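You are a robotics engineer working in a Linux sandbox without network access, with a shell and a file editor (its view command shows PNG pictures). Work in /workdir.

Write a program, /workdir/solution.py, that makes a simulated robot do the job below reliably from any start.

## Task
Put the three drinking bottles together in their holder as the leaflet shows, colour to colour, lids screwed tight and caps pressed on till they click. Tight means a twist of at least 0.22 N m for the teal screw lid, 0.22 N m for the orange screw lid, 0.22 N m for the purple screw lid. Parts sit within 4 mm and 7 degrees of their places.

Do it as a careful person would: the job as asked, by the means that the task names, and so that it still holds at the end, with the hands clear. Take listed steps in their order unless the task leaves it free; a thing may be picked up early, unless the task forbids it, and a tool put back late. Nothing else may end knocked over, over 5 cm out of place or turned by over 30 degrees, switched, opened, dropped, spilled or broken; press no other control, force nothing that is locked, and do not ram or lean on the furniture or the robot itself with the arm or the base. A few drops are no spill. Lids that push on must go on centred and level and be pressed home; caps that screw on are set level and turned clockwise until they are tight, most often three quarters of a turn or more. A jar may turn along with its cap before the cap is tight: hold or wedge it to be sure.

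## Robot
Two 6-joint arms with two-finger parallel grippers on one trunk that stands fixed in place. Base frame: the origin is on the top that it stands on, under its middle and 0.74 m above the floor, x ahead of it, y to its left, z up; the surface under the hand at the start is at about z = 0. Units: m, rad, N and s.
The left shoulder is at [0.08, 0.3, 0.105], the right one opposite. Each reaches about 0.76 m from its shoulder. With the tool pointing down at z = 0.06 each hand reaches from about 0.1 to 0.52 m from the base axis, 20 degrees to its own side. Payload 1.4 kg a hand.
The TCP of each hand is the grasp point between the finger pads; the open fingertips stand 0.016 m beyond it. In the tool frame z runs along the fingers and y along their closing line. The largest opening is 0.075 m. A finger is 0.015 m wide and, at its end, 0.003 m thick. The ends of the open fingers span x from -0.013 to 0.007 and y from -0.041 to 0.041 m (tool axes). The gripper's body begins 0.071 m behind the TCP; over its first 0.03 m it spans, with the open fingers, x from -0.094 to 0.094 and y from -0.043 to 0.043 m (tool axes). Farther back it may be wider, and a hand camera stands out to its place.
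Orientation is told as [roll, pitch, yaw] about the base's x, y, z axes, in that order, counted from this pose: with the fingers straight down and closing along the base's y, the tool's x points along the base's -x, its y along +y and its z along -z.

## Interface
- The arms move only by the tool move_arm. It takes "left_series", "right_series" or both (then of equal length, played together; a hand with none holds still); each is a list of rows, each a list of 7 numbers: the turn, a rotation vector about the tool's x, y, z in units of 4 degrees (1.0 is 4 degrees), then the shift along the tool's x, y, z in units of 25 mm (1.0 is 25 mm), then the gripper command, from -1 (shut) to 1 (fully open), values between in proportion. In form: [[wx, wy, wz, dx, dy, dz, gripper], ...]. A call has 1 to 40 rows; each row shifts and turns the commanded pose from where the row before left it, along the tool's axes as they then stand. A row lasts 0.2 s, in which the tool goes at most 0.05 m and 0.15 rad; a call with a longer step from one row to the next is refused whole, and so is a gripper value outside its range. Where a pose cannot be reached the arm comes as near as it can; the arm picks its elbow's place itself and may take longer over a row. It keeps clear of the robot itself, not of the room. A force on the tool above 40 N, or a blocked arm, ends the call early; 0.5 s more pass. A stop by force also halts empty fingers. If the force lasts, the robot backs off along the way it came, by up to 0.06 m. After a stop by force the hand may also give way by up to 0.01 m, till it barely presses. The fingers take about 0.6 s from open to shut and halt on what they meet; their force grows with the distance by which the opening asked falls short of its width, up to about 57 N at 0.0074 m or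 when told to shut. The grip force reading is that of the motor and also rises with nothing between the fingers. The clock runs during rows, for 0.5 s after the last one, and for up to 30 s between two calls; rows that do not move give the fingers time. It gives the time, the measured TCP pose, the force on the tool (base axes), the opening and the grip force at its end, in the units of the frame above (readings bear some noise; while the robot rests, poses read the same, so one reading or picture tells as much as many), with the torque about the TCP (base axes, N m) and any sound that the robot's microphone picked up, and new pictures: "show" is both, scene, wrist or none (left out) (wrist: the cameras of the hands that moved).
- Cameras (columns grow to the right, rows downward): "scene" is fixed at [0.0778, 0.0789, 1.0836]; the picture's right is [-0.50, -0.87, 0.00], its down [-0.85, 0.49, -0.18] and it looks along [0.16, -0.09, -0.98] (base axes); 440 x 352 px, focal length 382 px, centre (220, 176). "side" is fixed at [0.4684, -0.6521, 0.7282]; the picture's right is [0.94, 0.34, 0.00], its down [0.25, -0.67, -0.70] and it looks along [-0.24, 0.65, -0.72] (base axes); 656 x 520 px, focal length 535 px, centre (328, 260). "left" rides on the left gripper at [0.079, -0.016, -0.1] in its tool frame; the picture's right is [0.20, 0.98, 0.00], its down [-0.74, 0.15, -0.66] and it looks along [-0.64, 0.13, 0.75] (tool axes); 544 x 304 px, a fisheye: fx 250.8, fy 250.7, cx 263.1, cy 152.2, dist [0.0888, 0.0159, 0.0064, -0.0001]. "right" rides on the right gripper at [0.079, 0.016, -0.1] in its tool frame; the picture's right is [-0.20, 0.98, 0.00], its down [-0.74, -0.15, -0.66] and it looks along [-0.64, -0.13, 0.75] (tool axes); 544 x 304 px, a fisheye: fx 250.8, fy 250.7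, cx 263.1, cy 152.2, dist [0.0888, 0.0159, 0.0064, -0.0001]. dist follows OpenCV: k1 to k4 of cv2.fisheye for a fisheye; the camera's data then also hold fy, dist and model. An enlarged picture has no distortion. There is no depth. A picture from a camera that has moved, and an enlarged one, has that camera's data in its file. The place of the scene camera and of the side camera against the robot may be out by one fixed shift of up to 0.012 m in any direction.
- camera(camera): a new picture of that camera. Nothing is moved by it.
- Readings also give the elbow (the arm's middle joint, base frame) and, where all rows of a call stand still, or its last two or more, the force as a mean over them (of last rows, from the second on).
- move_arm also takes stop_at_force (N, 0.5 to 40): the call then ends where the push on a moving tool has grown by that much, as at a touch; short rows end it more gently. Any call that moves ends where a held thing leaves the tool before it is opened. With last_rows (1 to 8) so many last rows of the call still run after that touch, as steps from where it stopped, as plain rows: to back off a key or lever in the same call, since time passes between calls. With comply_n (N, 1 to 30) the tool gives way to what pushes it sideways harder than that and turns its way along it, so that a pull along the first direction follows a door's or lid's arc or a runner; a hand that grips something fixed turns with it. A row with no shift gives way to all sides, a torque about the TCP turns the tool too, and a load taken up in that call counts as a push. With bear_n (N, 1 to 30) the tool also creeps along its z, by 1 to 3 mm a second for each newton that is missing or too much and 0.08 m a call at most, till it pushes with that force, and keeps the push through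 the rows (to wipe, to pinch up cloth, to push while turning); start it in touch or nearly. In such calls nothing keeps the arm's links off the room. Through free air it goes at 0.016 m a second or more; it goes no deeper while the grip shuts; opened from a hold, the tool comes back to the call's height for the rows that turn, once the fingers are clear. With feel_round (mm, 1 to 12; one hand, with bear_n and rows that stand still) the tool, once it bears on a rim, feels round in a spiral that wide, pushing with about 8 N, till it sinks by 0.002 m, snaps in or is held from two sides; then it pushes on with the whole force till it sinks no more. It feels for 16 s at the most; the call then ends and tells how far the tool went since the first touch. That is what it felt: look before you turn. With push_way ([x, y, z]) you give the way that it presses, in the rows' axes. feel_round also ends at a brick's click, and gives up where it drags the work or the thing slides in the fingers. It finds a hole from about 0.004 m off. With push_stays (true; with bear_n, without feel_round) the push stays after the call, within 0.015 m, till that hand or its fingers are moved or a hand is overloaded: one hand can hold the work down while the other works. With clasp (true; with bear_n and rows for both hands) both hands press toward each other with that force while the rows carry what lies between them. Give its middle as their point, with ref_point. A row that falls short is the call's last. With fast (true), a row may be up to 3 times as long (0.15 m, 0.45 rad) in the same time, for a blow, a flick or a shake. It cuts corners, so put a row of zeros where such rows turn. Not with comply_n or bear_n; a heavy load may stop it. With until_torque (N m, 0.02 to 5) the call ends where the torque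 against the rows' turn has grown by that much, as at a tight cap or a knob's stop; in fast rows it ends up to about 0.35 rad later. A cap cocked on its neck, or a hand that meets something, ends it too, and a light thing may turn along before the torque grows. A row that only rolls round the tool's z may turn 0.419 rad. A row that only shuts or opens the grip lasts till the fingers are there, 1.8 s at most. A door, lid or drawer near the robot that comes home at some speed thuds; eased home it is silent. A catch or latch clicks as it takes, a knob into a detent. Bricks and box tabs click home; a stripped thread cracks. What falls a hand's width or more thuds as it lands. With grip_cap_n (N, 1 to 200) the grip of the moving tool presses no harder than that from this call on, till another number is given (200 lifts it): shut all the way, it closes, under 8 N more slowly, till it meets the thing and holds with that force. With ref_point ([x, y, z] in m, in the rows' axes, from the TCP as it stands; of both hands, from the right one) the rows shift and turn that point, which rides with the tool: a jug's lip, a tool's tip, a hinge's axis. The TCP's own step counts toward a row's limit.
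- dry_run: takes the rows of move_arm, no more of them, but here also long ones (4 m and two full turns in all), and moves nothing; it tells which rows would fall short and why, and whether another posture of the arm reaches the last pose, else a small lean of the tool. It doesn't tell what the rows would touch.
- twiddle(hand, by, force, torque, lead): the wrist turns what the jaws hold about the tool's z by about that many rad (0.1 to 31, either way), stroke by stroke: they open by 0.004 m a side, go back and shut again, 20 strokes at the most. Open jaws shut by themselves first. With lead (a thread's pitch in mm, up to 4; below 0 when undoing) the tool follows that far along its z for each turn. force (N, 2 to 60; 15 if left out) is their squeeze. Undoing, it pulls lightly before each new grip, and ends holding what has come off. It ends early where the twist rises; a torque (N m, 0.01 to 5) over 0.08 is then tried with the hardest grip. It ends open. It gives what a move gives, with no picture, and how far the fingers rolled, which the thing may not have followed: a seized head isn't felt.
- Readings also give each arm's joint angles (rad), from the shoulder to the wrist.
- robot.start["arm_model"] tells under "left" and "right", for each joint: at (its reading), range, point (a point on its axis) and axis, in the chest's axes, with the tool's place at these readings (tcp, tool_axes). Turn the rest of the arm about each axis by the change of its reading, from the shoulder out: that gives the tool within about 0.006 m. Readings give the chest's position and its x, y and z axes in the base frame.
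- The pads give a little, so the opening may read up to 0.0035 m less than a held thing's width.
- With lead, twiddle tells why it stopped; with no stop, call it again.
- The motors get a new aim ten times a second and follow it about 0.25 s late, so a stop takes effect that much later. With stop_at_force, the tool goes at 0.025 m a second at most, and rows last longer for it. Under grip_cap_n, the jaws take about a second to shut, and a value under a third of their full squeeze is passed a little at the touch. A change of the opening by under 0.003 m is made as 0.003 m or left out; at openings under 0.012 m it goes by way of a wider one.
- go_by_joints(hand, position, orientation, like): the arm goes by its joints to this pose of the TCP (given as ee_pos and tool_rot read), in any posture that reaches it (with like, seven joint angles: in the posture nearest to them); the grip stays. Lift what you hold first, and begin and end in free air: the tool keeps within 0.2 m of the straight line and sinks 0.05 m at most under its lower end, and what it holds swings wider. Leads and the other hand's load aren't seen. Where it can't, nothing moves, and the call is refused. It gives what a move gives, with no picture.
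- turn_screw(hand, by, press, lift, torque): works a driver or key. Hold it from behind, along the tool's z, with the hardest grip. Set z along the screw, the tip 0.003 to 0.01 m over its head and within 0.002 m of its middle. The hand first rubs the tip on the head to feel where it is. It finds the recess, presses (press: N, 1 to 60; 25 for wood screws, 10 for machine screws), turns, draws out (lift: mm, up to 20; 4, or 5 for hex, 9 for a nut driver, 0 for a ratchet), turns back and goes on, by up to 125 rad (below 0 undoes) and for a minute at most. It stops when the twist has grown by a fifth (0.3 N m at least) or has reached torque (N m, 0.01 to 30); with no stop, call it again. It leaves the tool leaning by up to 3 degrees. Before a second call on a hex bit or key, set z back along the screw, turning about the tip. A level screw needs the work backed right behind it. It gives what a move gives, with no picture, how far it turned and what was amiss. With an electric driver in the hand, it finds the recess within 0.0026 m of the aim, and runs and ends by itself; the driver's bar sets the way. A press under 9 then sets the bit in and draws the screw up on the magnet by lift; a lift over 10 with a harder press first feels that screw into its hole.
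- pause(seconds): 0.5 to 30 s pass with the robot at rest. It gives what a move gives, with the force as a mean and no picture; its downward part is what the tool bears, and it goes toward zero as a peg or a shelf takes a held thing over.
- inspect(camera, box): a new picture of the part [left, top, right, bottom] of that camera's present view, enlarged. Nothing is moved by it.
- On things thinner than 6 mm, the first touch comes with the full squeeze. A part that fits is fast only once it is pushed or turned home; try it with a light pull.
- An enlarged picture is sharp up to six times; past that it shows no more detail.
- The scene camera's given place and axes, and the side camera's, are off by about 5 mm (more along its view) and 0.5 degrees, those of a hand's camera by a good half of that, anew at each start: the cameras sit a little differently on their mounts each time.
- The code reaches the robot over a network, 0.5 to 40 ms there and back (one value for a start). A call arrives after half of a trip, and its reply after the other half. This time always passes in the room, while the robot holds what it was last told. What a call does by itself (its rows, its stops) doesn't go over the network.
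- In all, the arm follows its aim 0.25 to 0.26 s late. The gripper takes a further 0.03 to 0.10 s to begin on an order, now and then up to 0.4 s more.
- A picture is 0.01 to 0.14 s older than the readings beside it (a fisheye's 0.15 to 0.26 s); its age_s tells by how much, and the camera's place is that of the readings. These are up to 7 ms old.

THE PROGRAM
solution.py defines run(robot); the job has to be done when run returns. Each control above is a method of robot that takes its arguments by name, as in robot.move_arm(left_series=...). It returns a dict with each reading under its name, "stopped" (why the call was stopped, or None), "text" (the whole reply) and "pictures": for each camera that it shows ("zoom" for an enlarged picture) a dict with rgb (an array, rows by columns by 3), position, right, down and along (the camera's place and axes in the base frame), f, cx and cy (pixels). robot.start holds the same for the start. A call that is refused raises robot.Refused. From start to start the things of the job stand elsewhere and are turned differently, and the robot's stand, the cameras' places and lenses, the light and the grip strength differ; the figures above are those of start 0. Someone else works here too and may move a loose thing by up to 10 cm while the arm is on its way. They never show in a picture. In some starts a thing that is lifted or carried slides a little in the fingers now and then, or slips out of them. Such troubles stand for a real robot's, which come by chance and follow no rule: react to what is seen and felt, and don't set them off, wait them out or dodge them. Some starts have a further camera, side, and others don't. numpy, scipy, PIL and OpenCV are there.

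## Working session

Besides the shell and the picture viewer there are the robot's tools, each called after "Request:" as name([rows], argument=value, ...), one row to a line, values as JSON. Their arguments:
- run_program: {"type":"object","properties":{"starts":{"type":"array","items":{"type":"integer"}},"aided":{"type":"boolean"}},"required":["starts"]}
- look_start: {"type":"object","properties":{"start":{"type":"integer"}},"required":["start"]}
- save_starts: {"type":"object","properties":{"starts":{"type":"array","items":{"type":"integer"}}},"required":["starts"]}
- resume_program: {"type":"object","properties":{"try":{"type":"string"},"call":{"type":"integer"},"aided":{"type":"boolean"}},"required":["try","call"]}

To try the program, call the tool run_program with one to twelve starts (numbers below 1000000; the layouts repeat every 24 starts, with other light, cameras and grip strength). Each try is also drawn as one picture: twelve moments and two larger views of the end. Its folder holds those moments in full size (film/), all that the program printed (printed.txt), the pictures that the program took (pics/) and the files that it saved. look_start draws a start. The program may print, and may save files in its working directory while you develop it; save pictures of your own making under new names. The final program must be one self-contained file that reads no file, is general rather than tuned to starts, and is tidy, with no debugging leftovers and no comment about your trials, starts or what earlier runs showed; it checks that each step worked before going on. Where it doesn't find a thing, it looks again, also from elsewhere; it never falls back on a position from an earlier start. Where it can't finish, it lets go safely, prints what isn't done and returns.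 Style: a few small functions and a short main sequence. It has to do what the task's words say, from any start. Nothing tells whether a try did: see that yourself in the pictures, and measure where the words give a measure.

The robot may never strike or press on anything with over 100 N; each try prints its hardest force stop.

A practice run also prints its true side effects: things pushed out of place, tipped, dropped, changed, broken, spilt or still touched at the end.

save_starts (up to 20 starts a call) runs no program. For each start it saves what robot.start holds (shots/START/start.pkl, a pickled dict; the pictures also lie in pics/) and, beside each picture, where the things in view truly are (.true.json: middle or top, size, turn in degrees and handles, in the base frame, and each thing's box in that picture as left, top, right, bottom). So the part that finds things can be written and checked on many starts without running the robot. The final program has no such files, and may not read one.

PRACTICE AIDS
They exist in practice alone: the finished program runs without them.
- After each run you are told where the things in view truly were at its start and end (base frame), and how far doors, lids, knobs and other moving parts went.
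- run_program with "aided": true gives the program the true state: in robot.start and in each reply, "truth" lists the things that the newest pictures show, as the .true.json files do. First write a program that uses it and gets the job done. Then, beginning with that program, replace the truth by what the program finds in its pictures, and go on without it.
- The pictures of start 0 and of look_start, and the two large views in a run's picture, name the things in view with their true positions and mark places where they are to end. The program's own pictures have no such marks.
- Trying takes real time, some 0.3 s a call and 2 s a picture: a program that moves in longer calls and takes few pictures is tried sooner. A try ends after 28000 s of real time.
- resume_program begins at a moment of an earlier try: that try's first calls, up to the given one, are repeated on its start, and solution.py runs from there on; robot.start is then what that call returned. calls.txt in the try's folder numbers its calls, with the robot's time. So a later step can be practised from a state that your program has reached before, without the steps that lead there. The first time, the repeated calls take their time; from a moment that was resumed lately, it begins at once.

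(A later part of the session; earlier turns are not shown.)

View /workdir/view/m.png

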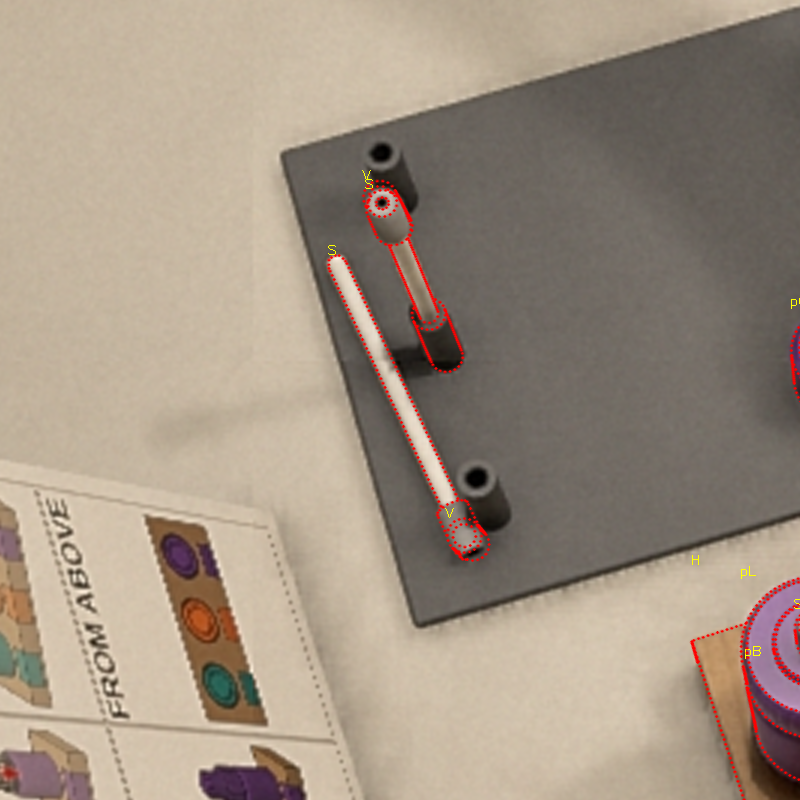

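```bash
cd /workdir; wc -l src/*.py; cat src/p1_geometry.py src/p2_shapes.py src/p3_arm.py
```

```text
  171 src/p1_geometry.py
  213 src/p2_shapes.py
  213 src/p3_arm.py
  385 src/p4_vision.py
   82 src/p5_plan.py
  205 src/p6_world.py
  147 src/p7_grasp.py
  282 src/p8_skills.py
  108 src/p9_main.py
 1806 total
"""Put three drinking bottles together in their holder.

Outline models of the parts are fitted to the pictures. One Kalman filter keeps the places of the parts
together with the errors of the arms and cameras, so every look also calibrates the robot. Grasps and paths
are searched against that model, and every step is looked at before the next one begins.
Units are m, rad and N; poses are 4 x 4 matrices, and a part's z axis runs from its foot to its top.
"""
import collections
import contextlib
import functools
import itertools

import cv2
import numpy as np
from numpy.linalg import inv, norm, solve
from scipy.sparse.csgraph import dijkstra
from scipy.spatial.distance import cdist
from scipy.spatial.transform import Rotation

X, Y, Z = np.eye(3)
MM, DEG = 1e-3, np.pi / 180


class Trouble(Exception):
    """A step did not work out; the caller looks again and tries anew."""


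# ---------------------------------------------------------------------------------------------- geometry

def unit(v):
    return v / (norm(v, axis=-1, keepdims=True) + 1e-12)


def pose(shift=(0, 0, 0), turn=(0, 0, 0)):
    """Poses from shifts and rotation vectors."""
    shift, turn = np.broadcast_arrays(np.array(shift, float), np.array(turn, float))
    T = np.zeros(shift.shape[:-1] + (4, 4))
    T[..., :3, :3] = Rotation.from_rotvec(turn.reshape(-1, 3).copy()).as_matrix().reshape(shift.shape + (3,))
    T[..., :3, 3], T[..., 3, 3] = shift, 1
    return T


def spin(axis, angle):
    return pose(turn=np.multiply.outer(angle, axis))


def slide(axis, length):
    return pose(np.multiply.outer(length, axis))


def step_between(a, b):
    """Shift and rotation vector, in a's axes, that lead from pose a to pose b."""
    T = inv(a) @ b
    return np.r_[T[:3, 3], Rotation.from_matrix(T[:3, :3]).as_rotvec()]


def stepped(T, step):
    return T @ pose(step[..., :3], step[..., 3:])


def carry(T, points):
    return points @ T[..., :3, :3].swapaxes(-1, -2) + T[..., None, :3, 3]


def adjoint(T):
    R = T[:3, :3]
    return np.block([[R, np.cross(T[:3, 3], R, axis=0)], [np.zeros((3, 3)), R]])


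def spun_like(T, like):
    """Pose T, spun about its own z axis so that it is turned as nearly as can be like another."""
    R = T[:3, :3].T @ like[:3, :3]
    return T @ spin(Z, np.arctan2(R[1, 0] - R[0, 1], R[0, 0] + R[1, 1]))


def angle_between(a, b):
    return np.arccos(np.clip((unit(a) * unit(b)).sum(-1), -1, 1))


def grid(*axes):
    return np.stack(np.meshgrid(*axes, indexing="ij"), -1).reshape(-1, len(axes))


def spread(shift, turn):
    """Standard deviations of a pose, given in mm and degrees."""
    return np.r_[np.ones(3) * shift * MM, np.ones(3) * turn * DEG]


def around(count):
    return (np.arange(count) + 0.5) * 2 * np.pi / count


def radial(angle):
    return np.stack([np.cos(angle), np.sin(angle), np.zeros_like(angle)], -1)


# ---------------------------------------------------------------------------------------------- belief

class Belief:
    """Joint covariance of the small errors of all frames, six numbers each."""

    def __init__(self):
        self.frames, self.P = [], np.zeros((0, 0))

    def add(self, frame):
        self.frames.append(frame)
        self.P = np.pad(self.P, (0, 6))
        return slice(len(self.P) - 6, len(self.P))

    def update(self, H, information, pull):
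        """Kalman step in information form for a measurement of H times the errors."""
        gain = self.P @ H.T @ inv(np.eye(len(H)) + information @ H @ self.P @ H.T)
        self.P -= gain @ information @ H @ self.P
        self.P = (self.P + self.P.T) / 2
        for frame, step in zip(self.frames, (gain @ pull).reshape(-1, 6)):
            frame.correct(step)

    def measure(self, H, value, sigma):
        self.update(H, np.diag(sigma ** -2.0), value / sigma ** 2)


class Frame:
    """An uncertain pose that rides on a parent frame, or on the table if it has none."""

    def __init__(self, belief, local, sigma, parent=None):
        self.belief, self.local, self.parent = belief, local, parent
        self.slot = belief.add(self)
        self.loosen(sigma)

    def pose(self):
        return self.parent.pose() @ self.local if self.parent else self.local

    def rides_on(self, frame):
        return self.parent is frame or self.parent is not None and self.parent.rides_on(frame)

    def correct(self, step):
        self.local = stepped(self.local, step)

    def own_jacobian(self):
        return adjoint(self.pose())

    def jacobian(self):
        """How the frame moves, as a twist in base axes, with each error in the belief."""
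        J = self.parent.jacobian() if self.parent else np.zeros((6, len(self.belief.P)))
        J[:, self.slot] += self.own_jacobian()
        return J

    def jacobian_against(self, other):
        return adjoint(inv(self.pose())) @ (self.jacobian() - (other.jacobian() if other else 0))

    def loosen(self, sigma, keep=1.0):
        P = self.belief.P
        P[self.slot] *= keep
        P[:, self.slot] *= keep
        P[self.slot, self.slot] += np.diag(sigma ** 2)

    def loosen_in(self, axes, sigma):
        """Add doubt that is given in the axes of another pose."""
        A = adjoint(inv(self.pose()) @ axes)
        self.belief.P[self.slot, self.slot] += A * sigma ** 2 @ A.T

    def attach(self, parent):
        """Ride on another frame from now on, without moving."""
        F = np.eye(len(self.belief.P))
        F[self.slot] = self.jacobian_against(parent)
        self.belief.P = F @ self.belief.P @ F.T
        self.local, self.parent = inv(parent.pose()) @ self.pose() if parent else self.pose(), parent

    def reset(self, local, sigma, parent=None):
        self.local, self.parent = local, parent
        self.loosen(sigma, keep=0)

# ---------------------------------------------------------------------------------------------- shapes

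class Shape:
    """A solid in its own axes. Its marks are surface points by paint, where None is the part's own paint."""

    def hides(self, points, eye):
        """Which of the points this solid hides from the eye."""
        way = unit(eye - points)
        along = ((self.middle - points) * way).sum(1)
        half = np.sqrt(np.maximum(self.reach ** 2 + along ** 2 - ((self.middle - points) ** 2).sum(1), 0))
        first, last = np.maximum(along - half, 0.5 * MM), np.minimum(along + half, norm(eye - points, axis=1))
        hidden = (half > 0) & (last > first)
        depth = first[hidden, None] + (last - first)[hidden, None] * np.linspace(0, 1, 48) ** 1.5
        samples = points[hidden, None] + way[hidden, None] * depth[..., None]
        hidden[hidden] = (self.distance(samples) < -0.3 * MM).any(1)
        return hidden


class Turned(Shape):
    """A round part. Its profile lists radius and height in mm, and whether a crease shows there."""
    CELL = 0.25 * MM

    def __init__(self, profile, rings, **other_rings):
        profile = np.array(profile, float)
        self.corners, self.creased = profile[:, :2] * MM, profile[:, 2] > 0
        self.marks = {paint: np.vstack([r * radial(around(12)) + h * Z for r, h in group]) * MM
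                      for paint, group in {None: rings, **other_rings}.items()}
        self.sides = np.roll(self.corners, -1, 0) - self.corners
        self.normals = unit(self.sides[:, ::-1] * [1, -1])
        self.radius, self.height = self.corners.max(0)
        self.middle, self.reach = Z * self.height / 2, np.hypot(self.radius, self.height / 2)
        solid = np.zeros((int(self.height / self.CELL) + 200, int(self.radius / self.CELL) + 100), np.uint8)
        cv2.fillPoly(solid, [np.round((self.corners / self.CELL + [-0.5, 99.5]) * 8).astype(np.int32)], 1, shift=3)
        outside, inside = (cv2.distanceTransform(m, cv2.DIST_L2, 5) for m in (1 - solid, solid))
        self.field = (outside - inside + solid) * self.CELL

    def distance(self, points):
        row, column = points[..., 2] / self.CELL + 100, np.hypot(points[..., 0], points[..., 1]) / self.CELL
        i, j = np.clip(row, 0, len(self.field) - 1), np.minimum(column, self.field.shape[1] - 1)
        return self.field[i.astype(int), j.astype(int)] + np.hypot(row - i, column - j) * self.CELL

    def bulk(self, points):
        """Roughly the distance from the part, were it solid."""
        return np.maximum(norm(points[:, :2], axis=1) - self.radius, np.abs(points[:, 2] - self.height / 2) - self.height / 2)

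    def edges(self, eye, spacing):
        """Points, directions and group numbers of the outlines and creases that the eye sees."""
        out, facing, rows = np.hypot(*eye[:2]), np.arctan2(eye[1], eye[0]), []
        for k, ((r, h), side, normal) in enumerate(zip(self.corners, self.sides, self.normals)):
            if r > 0:
                angle = around(max(10, int(2 * np.pi * r / spacing)))
                sight = np.c_[out * np.cos(angle) - r, np.full(len(angle), eye[2] - h)]
                below, above = sight @ self.normals[k - 1] > 0, sight @ normal > 0
                rows += [(r, h, a, 0, 1, 0, k) for a in angle[(below != above) | (below & self.creased[k])]]
            count = int(norm(side) / spacing + 0.3)
            grazing = (normal[0] * r - normal[1] * (eye[2] - h)) / (normal[0] * out + 1e-9)
            if normal[0] > 0.3 and abs(grazing) < 0.98:
                rows += [(*(r, h) + side * (i + 0.5) / count, way * np.arccos(grazing), way * side[0], 0,
                          way * side[1], k + 50) for i in range(count) for way in (1, -1)]
        r, h, angle, outward, along, upward, group = np.array(rows).T[..., None]
        spoke = radial(angle[:, 0] + facing)
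        points = spoke * r + Z * h
        seen = ~self.hides(points, eye)
        return points[seen], unit(spoke * outward + np.cross(Z, spoke) * along + Z * upward)[seen], group[seen, 0]

    def hull(self):
        """Balls that stand for the part while it is carried."""
        heights = np.linspace(3 * MM, self.height - 3 * MM, int(self.height / 0.015) + 2)
        ring = radial(around(int(self.radius / 0.0025) + 1)) * (self.radius - 3 * MM)
        points = (ring + heights[:, None, None] * Z).reshape(-1, 3)
        return np.c_[points, np.full(len(points), 3 * MM)]


class Block(Shape):
    """A box that stands on its origin, with more lines (lists of points) drawn on it."""

    def __init__(self, size, lines, marks, **other_marks):
        self.half, self.marks = np.array(size) / 2, {None: marks, **other_marks}
        self.middle, self.reach, self.radius = Z * self.half[2], norm(self.half), self.half[0]
        top = rectangle(0, 0, *self.half[:2], size[2])
        self.lines = [top, *lines] + [np.array([corner, corner * [1, 1, 0]]) for corner in top[:4]]

    def distance(self, points):
        beyond = np.abs(points - self.middle) - self.half
        return norm(np.maximum(beyond, 0), axis=-1) + np.minimum(beyond.max(-1), 0)

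    bulk = distance

    def hull(self):
        return np.c_[self.middle + self.half * grid(*[(-1, 1)] * 3), np.zeros(8)]

    def edges(self, eye, spacing):
        rows = []
        for k, line in enumerate(self.lines):
            run = np.r_[0, np.cumsum(norm(np.diff(line, axis=0), axis=1))]
            at = np.arange(spacing / 2, run[-1], spacing)
            here, ahead = (np.stack([np.interp(at + d, run, c) for c in line.T], 1) for d in (0, 1e-5))
            rows.append(np.c_[here, unit(ahead - here), np.full(len(at), k)])
        rows = np.vstack(rows)
        rows = rows[~self.hides(rows[:, :3], eye)]
        return rows[:, :3], rows[:, 3:6], rows[:, 6]


class Fingers(Block):
    """The outline of the open fingers: lines on one of them, in mm and the tool's axes, and their mirror images."""

    def __init__(self, *lines):
        self.lines = [np.array(line) * [1, side, 1] * MM for line in lines for side in (1, -1)]
        self.half, self.middle, self.reach, self.radius, self.marks = np.zeros(3), np.zeros(3), 0.06, 0.04, {}


def rectangle(x, y, half_x, half_y, z):
    return [x, y, z] + np.array([(1, 1, 0), (-1, 1, 0), (-1, -1, 0), (1, -1, 0), (1, 1, 0)]) * [half_x, half_y, 0]


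def circle(x, y, radius, z):
    return [x, y, z] + radius * radial(np.linspace(0, 2 * np.pi, 73))


COLOURS = ("teal", "orange", "purple")
POCKETS = {colour: np.array([0.0085, y, 0]) for colour, y in zip(COLOURS, (0.087, 0, -0.087))}
SHAPES = {
    "bottle": Turned([(0, 0, 0), (26.7, 0, 1), (29, 2.5, 0), (29, 91, 0), (27.5, 95, 0), (25.3, 97.7, 0),
                      (23.7, 99.3, 1), (23.7, 112.5, 0), (23.1, 114, 1), (21.7, 114, 1), (21.7, 99, 0), (26, 94, 0),
                      (26, 4, 0), (0, 4, 0)], [(29, 10), (29, 35), (29, 60), (29, 85), (27.5, 95), (15, 0), (15, 4)]),
    "basket": Turned([(0, 0, 0), (9, 0, 1), (20.3, 14, 1), (20.3, 62, 0), (23.8, 62, 1), (23.8, 64.5, 1),
                      (20.4, 64.5, 1), (20.4, 74, 1), (17.8, 74, 1), (17.8, 15, 0), (8, 3, 0), (0, 3, 0)],
                     [(15, 7), (20.3, 17), (20.3, 38), (20.3, 58), (22, 64.5), (19.1, 74)]),
    "lid": Turned([(24.5, 0, 1), (28.4, 0, 1), (28.5, 25.4, 0), (26.1, 29, 1), (16, 29, 1), (16, 35, 1), (15, 36, 1),
                   (6.3, 36, 1), (4.5, 34.2, 1), (4.5, 26, 1), (24.5, 26, 0)],
                  [(28.5, 8), (28.5, 20), (22, 29), (11, 36), (15, 26)]),
    "straw": Turned([(0, 0, 0), (3, 0, 0), (4, 3, 0), (4, 128, 0), (7, 128, 1), (7, 145.5, 0), (5.5, 150, 1),
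                     (2.4, 150, 1), (2.4, 140, 0), (0, 140, 0)], [(4, 70), (4, 90), (4, 110)]),
    "sleeved straw": Turned([(0, 0, 0), (7, 0, 1), (7, 46, 1), (4, 46, 1), (4, 128, 0), (7, 128, 1), (7, 145.5, 0),
                             (5.5, 150, 1), (2.4, 150, 1), (2.4, 140, 0), (0, 140, 0)],
                            [(4, 70), (4, 90), (4, 110)], dark=[(7, 15), (7, 35)]),
    "sleeve": Turned([(0, 0, 0), (7, 0, 1), (7, 46, 1), (4.7, 46, 1), (4.7, 1, 0), (0, 1, 0)], [(7, 15), (7, 35)]),
    "cap": Turned([(16.3, 0, 1), (19.5, 0, 1), (19.5, 32, 1), (16, 36, 1), (0, 36, 0), (0, 33, 0), (16.3, 33, 0)],
                  [(19.5, 8), (19.5, 24), (11, 36), (8, 33)]),
    "cup": Turned([(0, 0, 0), (24, 0, 1), (24, 42, 1), (21.5, 42, 1), (21.5, 1, 0), (0, 1, 0)], [(24, 20), (22.7, 42), (21.5, 30)]),
    "holder": Block((0.104, 0.27, 0.034), [circle(x, y, 0.03, 0.034) for x, y, _ in POCKETS.values()]
                    + [rectangle(-0.0405, y, 0.0115, 0.0215, 0.034)[[3, 0, 1]] for _, y, _ in POCKETS.values()],
                    grid((-0.04, 0, 0.042), (-0.125, -0.043, 0.043, 0.125), [0.034]),
                    **{colour: grid((-0.046, -0.035), (y - 0.013, y, y + 0.013), [0.034])
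                       for colour, (_, y, _) in POCKETS.items()}),
    "fingers": Fingers([(-7.8, 36.2, 5), (-38.6, 37.9, -30)], [(8.4, 38.4, 14), (8.6, 42.5, -8)],
                       [(8.8, 43.5, -15), (8.9, 57.1, -48)]),
    "leaflet": Block((0.305, 0.43, 0.004), [], None),
    "next bench": Block((0.7, 0.3, 0.1), [], None),
    "next job": Block((0.1, 0.3, 0.52), [], None),
}

# In the leaflet's order: what each part sits on and how high over that one's foot. Then how far over this
# place the part is still clear of everything, where the close fit begins, where the fingers leave it, and
# how far off centre it may come in.
Seat = collections.namedtuple("Seat", "on height clear fit leave play")
SEATS = {"bottle": Seat("holder", 0.008, 0.026, 0.026, 0, 0.001),
         "basket": Seat("bottle", 0.052, 0.062, 0.058, 0.016, 0.002),
         "lid": Seat("bottle", 0.103, 0.023, 0.0135, 0.009, 0.0008),
         "straw": Seat("lid", -0.092, 0.128, 0.128, 0, 0.0008),
         "cap": Seat("lid", 0.029, 0.029, 0.007, 0.001, 0.001)}


class Thing(Frame):
    """Something on the table. It is no obstacle and hides nothing until it has been found."""

    def __init__(self, belief, kind, colour=None):
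        super().__init__(belief, pose(), spread(0, 0))
        self.kind, self.colour, self.shape = kind, colour, SHAPES["sleeved straw" if kind == "straw" else kind]
        self.name = f"{colour} {kind}" if colour else kind
        self.paint = colour or {"holder": "wood", "cup": "dark", "sleeve": "dark"}.get(kind, "white")
        self.found, self.trust, self.looks, self.mishaps = False, 0, 0, 0

    def middle(self):
        return carry(self.pose(), self.shape.middle[None])[0]

    def hull(self):
        return carry(self.pose(), self.shape.hull()[:, :3])

    def jolt(self, size):
        """Allow that it has slid in the fingers, or that it or what it sits in has been nudged."""
        if isinstance(self.parent, Thing):
            self.parent.jolt(min(size, 3))
            self.loosen(size * spread(0.1, 0.2))
        elif self.parent:
            self.loosen_in(self.parent.pose(), size * spread([1, 0.1, 1], [0.2, 1.4, 0.2]))
        else:
            lean = 0.2 * size * (self.kind != "holder")
            self.loosen_in(pose(self.middle()), size * spread([1, 1, lean / 2], [lean, lean, 0.5]))

    def doubt(self):
        """Allow that it, or what it sits in, has been moved."""
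        if isinstance(self.parent, Thing):
            return self.parent.doubt()
        self.trust, self.looks = min(self.trust, 0.1), 0
        self.jolt(8)


class Place:
    """Where a part of one kind belongs at the bottle of one colour, once the place before it is done."""

    def __init__(self, kind, colour, seat, before):
        self.colour, self.name, self.seat, self.before = colour, f"{kind} ({colour})", seat, before
        self.local = pose(POCKETS[colour] * (kind == "bottle") + SEATS[kind].height * Z)
        self.part, self.done = None, False

    def pose(self, above=0):
        return self.seat.pose() @ self.local @ slide(Z, above)

    def is_open(self):
        return not self.done and (self.before is None or self.before.done)


# ---------------------------------------------------------------------------------------------- arms

UPPER_ARM, FOREARM, FOREARM_BEND, WRIST = 0.264, 0.2523, 0.2402, 0.074
TOOL = np.array([0.044, 0, 0.1663])
LINKS = [(np.zeros(3), Z), (0.02 * X, Y), (UPPER_ARM * Z, Y),
         (FOREARM * (np.cos(FOREARM_BEND) * Z - np.sin(FOREARM_BEND) * X), Y), (WRIST * Z, X), (np.zeros(3), Z)]
LOWEST = np.array([-2.4, -1.45, 0.45, -1.45, -1.3, -2.0])
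HIGHEST = np.array([2.4, 1.95, 2.9, 1.5, 1.3, 2.0])
STIFFNESS = np.array([80, 80, 80, 10, 10, 10])
HOME = np.array([0, 0.45, 1.31, 1.4, 0, 0])
DOWN = spin(Y, np.pi)
WIDE, MOST_GIVE = 0.075, 0.125
PLAY = spread(0.7, 0.2)
# Balls (x, y, z, radius) for the scene camera's pole and the feet of the arms, and the room round the feet
# that the robot keeps its hands out of.
POLE = np.array([(0, 0, 0, 0.055), (0, 0, 0.05, 0.05)] + [(-z / 3, 0, z, 0.03) for z in np.arange(0.09, 0.7, 0.04)])
POSTS = np.vstack([POLE, [(0.06, y, z, 0.042) for y in (-0.3, 0.3) for z in (0.02, 0.06, 0.1)]])
ROUND_FEET = np.array([(0.06, foot + y, z, radius) for foot in (-0.3, 0.3) for y, z, radius in (
    (0, 0.092, 0.073), (0, 0.025, 0.052), (-0.075, 0, 0.071), (0.075, 0, 0.071))])


def finger_balls():
    """Balls (x, y, z, radius in the tool's axes) that fill one finger, its pad at y = 0."""
    balls = []
    for z in (13.5, 9, 4, -2, -9, -17, -26, -36, -47, -59):
        radius = np.interp(z, (-62, 0, 16), (13.5, 3.8, 2))
        back = np.interp(z, (-58, -40, -20, 0, 15), (-94, -50, -28, -14, -6))
        across = np.linspace(6 - radius, back + radius, int((6 - back - 2 * radius) / (1.6 * radius)) + 2)
        balls += [(x, radius, z, radius) for x in across]
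    return np.array(balls) * MM


def link_balls(side):
    """For each frame of the arm from the shoulder on, the balls that ride on it."""
    upper = [(0, 0, z, 42) for z in (70, 120, 170, 220, 264)]
    fore = [(-x, 0, z, 38) for x, z in ((55, 30), (60, 80), (60, 130), (60, 180), (60, 240))]
    wrist = [(0, 0, 35, 36), (-45, 0, 74, 38), (-75, 0, 74, 38)]
    hand = [(x, y, -81, 15) for x in (-84, -64, -44, -24, -4) for y in (-32, -11, 11, 32)]
    hand += [(-84, 0, -108, 24)] + [(-44, 0, z, 33) for z in (-112, -140, -168)]
    hand += [(88, -17 * side, -111, 21)] + [(x, -10 * side, -131 + x / 5, 11) for x in (0, 20, 40, 60)]
    return [(frame, np.array(balls) * MM) for frame, balls in ((1, upper), (2, fore), (3, wrist), (6, hand))]


FINGER = finger_balls()


def frame_of(picture):
    T = pose(picture["position"])
    T[:3, :3] = Rotation.from_matrix(np.array([picture["right"], picture["down"], picture["along"]]).T).as_matrix()
    return T


class Arm(Frame):
    """One arm. Its six errors are those of the joint readings; the tool and the camera ride on it."""

    def __init__(self, belief, robot, name):
        self.robot, self.name, self.side = robot, name, 1 if name == "left" else -1
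        self.foot = np.array([0.06, 0.3 * self.side, 0.105])
        self.links, self.load, self.tries, self.sounds, self.gape = link_balls(self.side), None, 0, "", WIDE
        self.q, self.offset, self.parked = HOME, np.zeros(6), np.array([1.3 * self.side, -0.65, 1.75, 1.4, 0, 0])
        super().__init__(belief, None, np.array([0.6, 0.6, 0.6, 2.6, 2.6, 2.6]) * DEG,
                         Frame(belief, pose(), spread(20, 0)))
        self.tool = Frame(belief, pose(), PLAY, self)
        belief.measure(self.jacobian_against(None)[:3], np.zeros(3), np.full(3, 1.5 * MM))
        self.read(robot.start)
        self.opening, self.aim = min(self.width, WIDE), self.reading
        self.mount = inv(self.reading) @ frame_of(robot.start["pictures"][name])
        self.camera = Frame(belief, self.mount, spread(2.5, 0.3), self.tool)

    def frames(self, q):
        T, frames = pose(self.foot), []
        for k, (shift, axis) in enumerate(LINKS):
            T = T @ pose(shift, q[..., k, None] * axis)
            frames.append(T)
        return frames + [T @ pose(TOOL)]

    def inverse(self, T):
        """Joint angles of the ideal arm for tool poses; NaN where it is too short."""
        x, y, z = np.moveaxis(T[..., :3, 3] - T[..., :3, :3] @ TOOL - self.foot, -1, 0)
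        swing = np.arctan2(y, x)
        M = spin(Z, -swing) @ T
        pitch = np.arctan2(M[..., 0, 2], M[..., 2, 2]) % (2 * np.pi)
        out, up = np.hypot(x, y) - 0.02 - WRIST * np.sin(pitch), z - WRIST * np.cos(pitch)
        cosine = (out ** 2 + up ** 2 - UPPER_ARM ** 2 - FOREARM ** 2) / (2 * UPPER_ARM * FOREARM)
        bend = np.arccos(np.where(np.abs(cosine) <= 1, cosine, np.nan))
        shoulder = np.arctan2(out, up) - np.arctan2(FOREARM * np.sin(bend), UPPER_ARM + FOREARM * cosine)
        return np.stack([swing, shoulder, bend + FOREARM_BEND, pitch - shoulder - bend - FOREARM_BEND,
                         -np.arcsin(np.clip(M[..., 1, 2], -1, 1)), np.arctan2(M[..., 1, 0], M[..., 1, 1])], -1)

    def joints_for(self, T):
        """The joint readings at which the tool truly stands at these poses."""
        return self.inverse(inv(self.parent.local) @ T @ inv(self.tool.local)) - self.offset

    def tool_at(self, q):
        return self.parent.local @ self.frames(q + self.offset)[-1] @ self.tool.local

    def pose(self):
        return self.parent.local @ self.frames(self.q + self.offset)[-1]

    def correct(self, step):
        self.offset = self.offset + step

    def own_jacobian(self):
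        frames = self.frames(self.q + self.offset)
        return np.stack([adjoint(self.parent.local @ T)[:, 3:] @ axis for T, (_, axis) in zip(frames, LINKS)], 1)

    def settle_at(self, q):
        """Take new joint angles; what was learnt of the play at the old ones fades."""
        keep = np.exp(-norm(q - self.q) / 0.7)
        self.tool.local = stepped(pose(), keep * step_between(pose(), self.tool.local))
        self.tool.loosen(PLAY * np.sqrt(1 - keep ** 2), keep)
        self.q = q

    def read(self, reply):
        self.reply, self.width = reply, reply[f"{self.name}_grip_width"]
        self.sounds += str(reply.get("heard", ""))
        turned = Rotation.from_euler("xyz", reply[f"{self.name}_tool_rot"]).as_rotvec()
        self.reading = pose(reply[f"{self.name}_ee_pos"], turned) @ DOWN
        self.settle_at(self.inverse(self.reading))

    def balls(self, q, width, load=None):
        """Centres and radii of the balls that fill the arm; a load is a shape and its pose in the tool."""
        finger = FINGER + [0, width / 2, 0, 0]
        parts = self.links + [(6, finger), (6, finger * [1, -1, 1, 1])]
        if load:
            hull = load[0].hull()
            parts.append((6, np.c_[carry(load[1], hull[:, :3]), hull[:, 3]]))
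        frames = self.frames(q + self.offset)
        frames[6] = frames[6] @ self.tool.local
        centres = [carry(self.parent.local @ frames[k], balls[:, :3]) for k, balls in parts]
        return np.concatenate(centres, -2), np.concatenate([balls[:, 3] for _, balls in parts])

    def carried(self):
        return self.load and (self.load.shape, self.load.local)

    def strained(self, q, push):
        """The aim at which the springy joints, held at q, push with this force and torque (base axes)."""
        frames = self.frames(q + self.offset)
        axes = np.stack([T[..., :3, :3] @ axis for T, (_, axis) in zip(frames, LINKS)], -2)
        arms = np.stack([frames[-1][..., :3, 3] - T[..., :3, 3] for T in frames[:-1]], -2)
        return q + (np.cross(axes, arms) @ push[:3] + axes @ push[3:]) / STIFFNESS

    def follow(self, path, rest=1, push=None):
        """Move through these joint angles and then stand still for some rows.

        In touch with something, push is the force and torque to keep up on the way. In free air it is None,
        and the move makes up for the lag that the joints' friction and the load have left.
        """
        if push is not None:
            path = [self.strained(q, push) for q in path]
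        poses, rows = [self.aim] + [self.frames(q)[-1] for q in path], []
        for a, b in zip(poses, poses[1:]):
            step = step_between(a, b)
            count = int(max(norm(step[:3]) / 0.048, norm(step[3:]) / 0.145)) + 1
            between = stepped(a, np.linspace(0, 1, count + 1)[:, None] * step)
            rows += [step_between(c, d) for c, d in zip(between, between[1:])]
        rows = [[*row[3:] / (4 * DEG), *row[:3] / 0.025, 2 * self.opening / WIDE - 1]
                for row in rows + [np.zeros(6)] * rest]
        for k in range(0, len(rows), 40):
            self.read(self.robot.move_arm(**{f"{self.name}_series": np.array(rows[k:k + 40]).tolist()}))
            if self.reply["stopped"]:
                break
        self.aim = self.reading if push is None or self.reply["stopped"] else poses[-1]
        if push is None and norm(step_between(self.reading, poses[-1])[:3]) > 0.025:
            return self.reply["stopped"] or "it fell short"
        return self.reply["stopped"]

    def sweep(self, a, b, spacing):
        """Joint angles from a to b, at which the tool is about that far apart."""
        frames = self.frames(np.linspace(a, b, 5))[-1]
        steps = np.array([step_between(c, d) for c, d in zip(frames, frames[1:])])
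        length = np.maximum(norm(steps[:, :3], axis=1), norm(steps[:, 3:], axis=1) / 3).max() * 4
        return np.linspace(a, b, int(length / spacing) + 2)[1:]

    def glide(self, goal, spacing=0.02, push=None, partly=False):
        """Move the tool along a straight line to a true pose or, if partly will do, as far as the joints allow."""
        start = self.tool.pose()
        step = step_between(start, goal)
        count = int(max(norm(step[:3]), norm(step[3:]) / 3) / spacing) + 1
        path = self.joints_for(stepped(start, np.linspace(0, 1, count + 1)[1:, None] * step))
        able = np.logical_and.accumulate(slack(path) > -0.05)
        if not (partly or able.all()):
            raise Trouble(f"the {self.name} arm cannot follow a straight line")
        return self.follow(path[able], push=push)

    def settle_on(self, goal):
        """Correct what is left of a move, till the tool is close to a true pose."""
        for _ in range(3):
            if 1.8 * MM < norm(step_between(self.tool.pose(), goal)[:3]) < 12 * MM:
                self.glide(goal)
        if norm(step_between(self.tool.pose(), goal)[:3]) > 6 * MM:
            raise Trouble(f"the {self.name} hand does not get to its aim")

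    def set_fingers(self, opening):
        self.opening, self.gape = opening, opening or self.gape
        self.follow([], push=downward(0))

    def give(self, q, force):
        """How far the aim must lie from the tool for a downward push, as a share of what the arm allows."""
        aim = self.strained(q, downward(force))
        give = norm(self.tool_at(aim)[..., :3, 3] - self.tool_at(q)[..., :3, 3], axis=-1) / MOST_GIVE
        return np.where(slack(aim) > -0.05, give, np.inf)


def downward(force):
    return np.r_[-force * Z, 0, 0, 0]


def slack(q):
    """How far joint angles are from their limits; negative beyond them or out of reach."""
    return np.nan_to_num(np.minimum(q - LOWEST, HIGHEST - q).min(-1), nan=-1)
```

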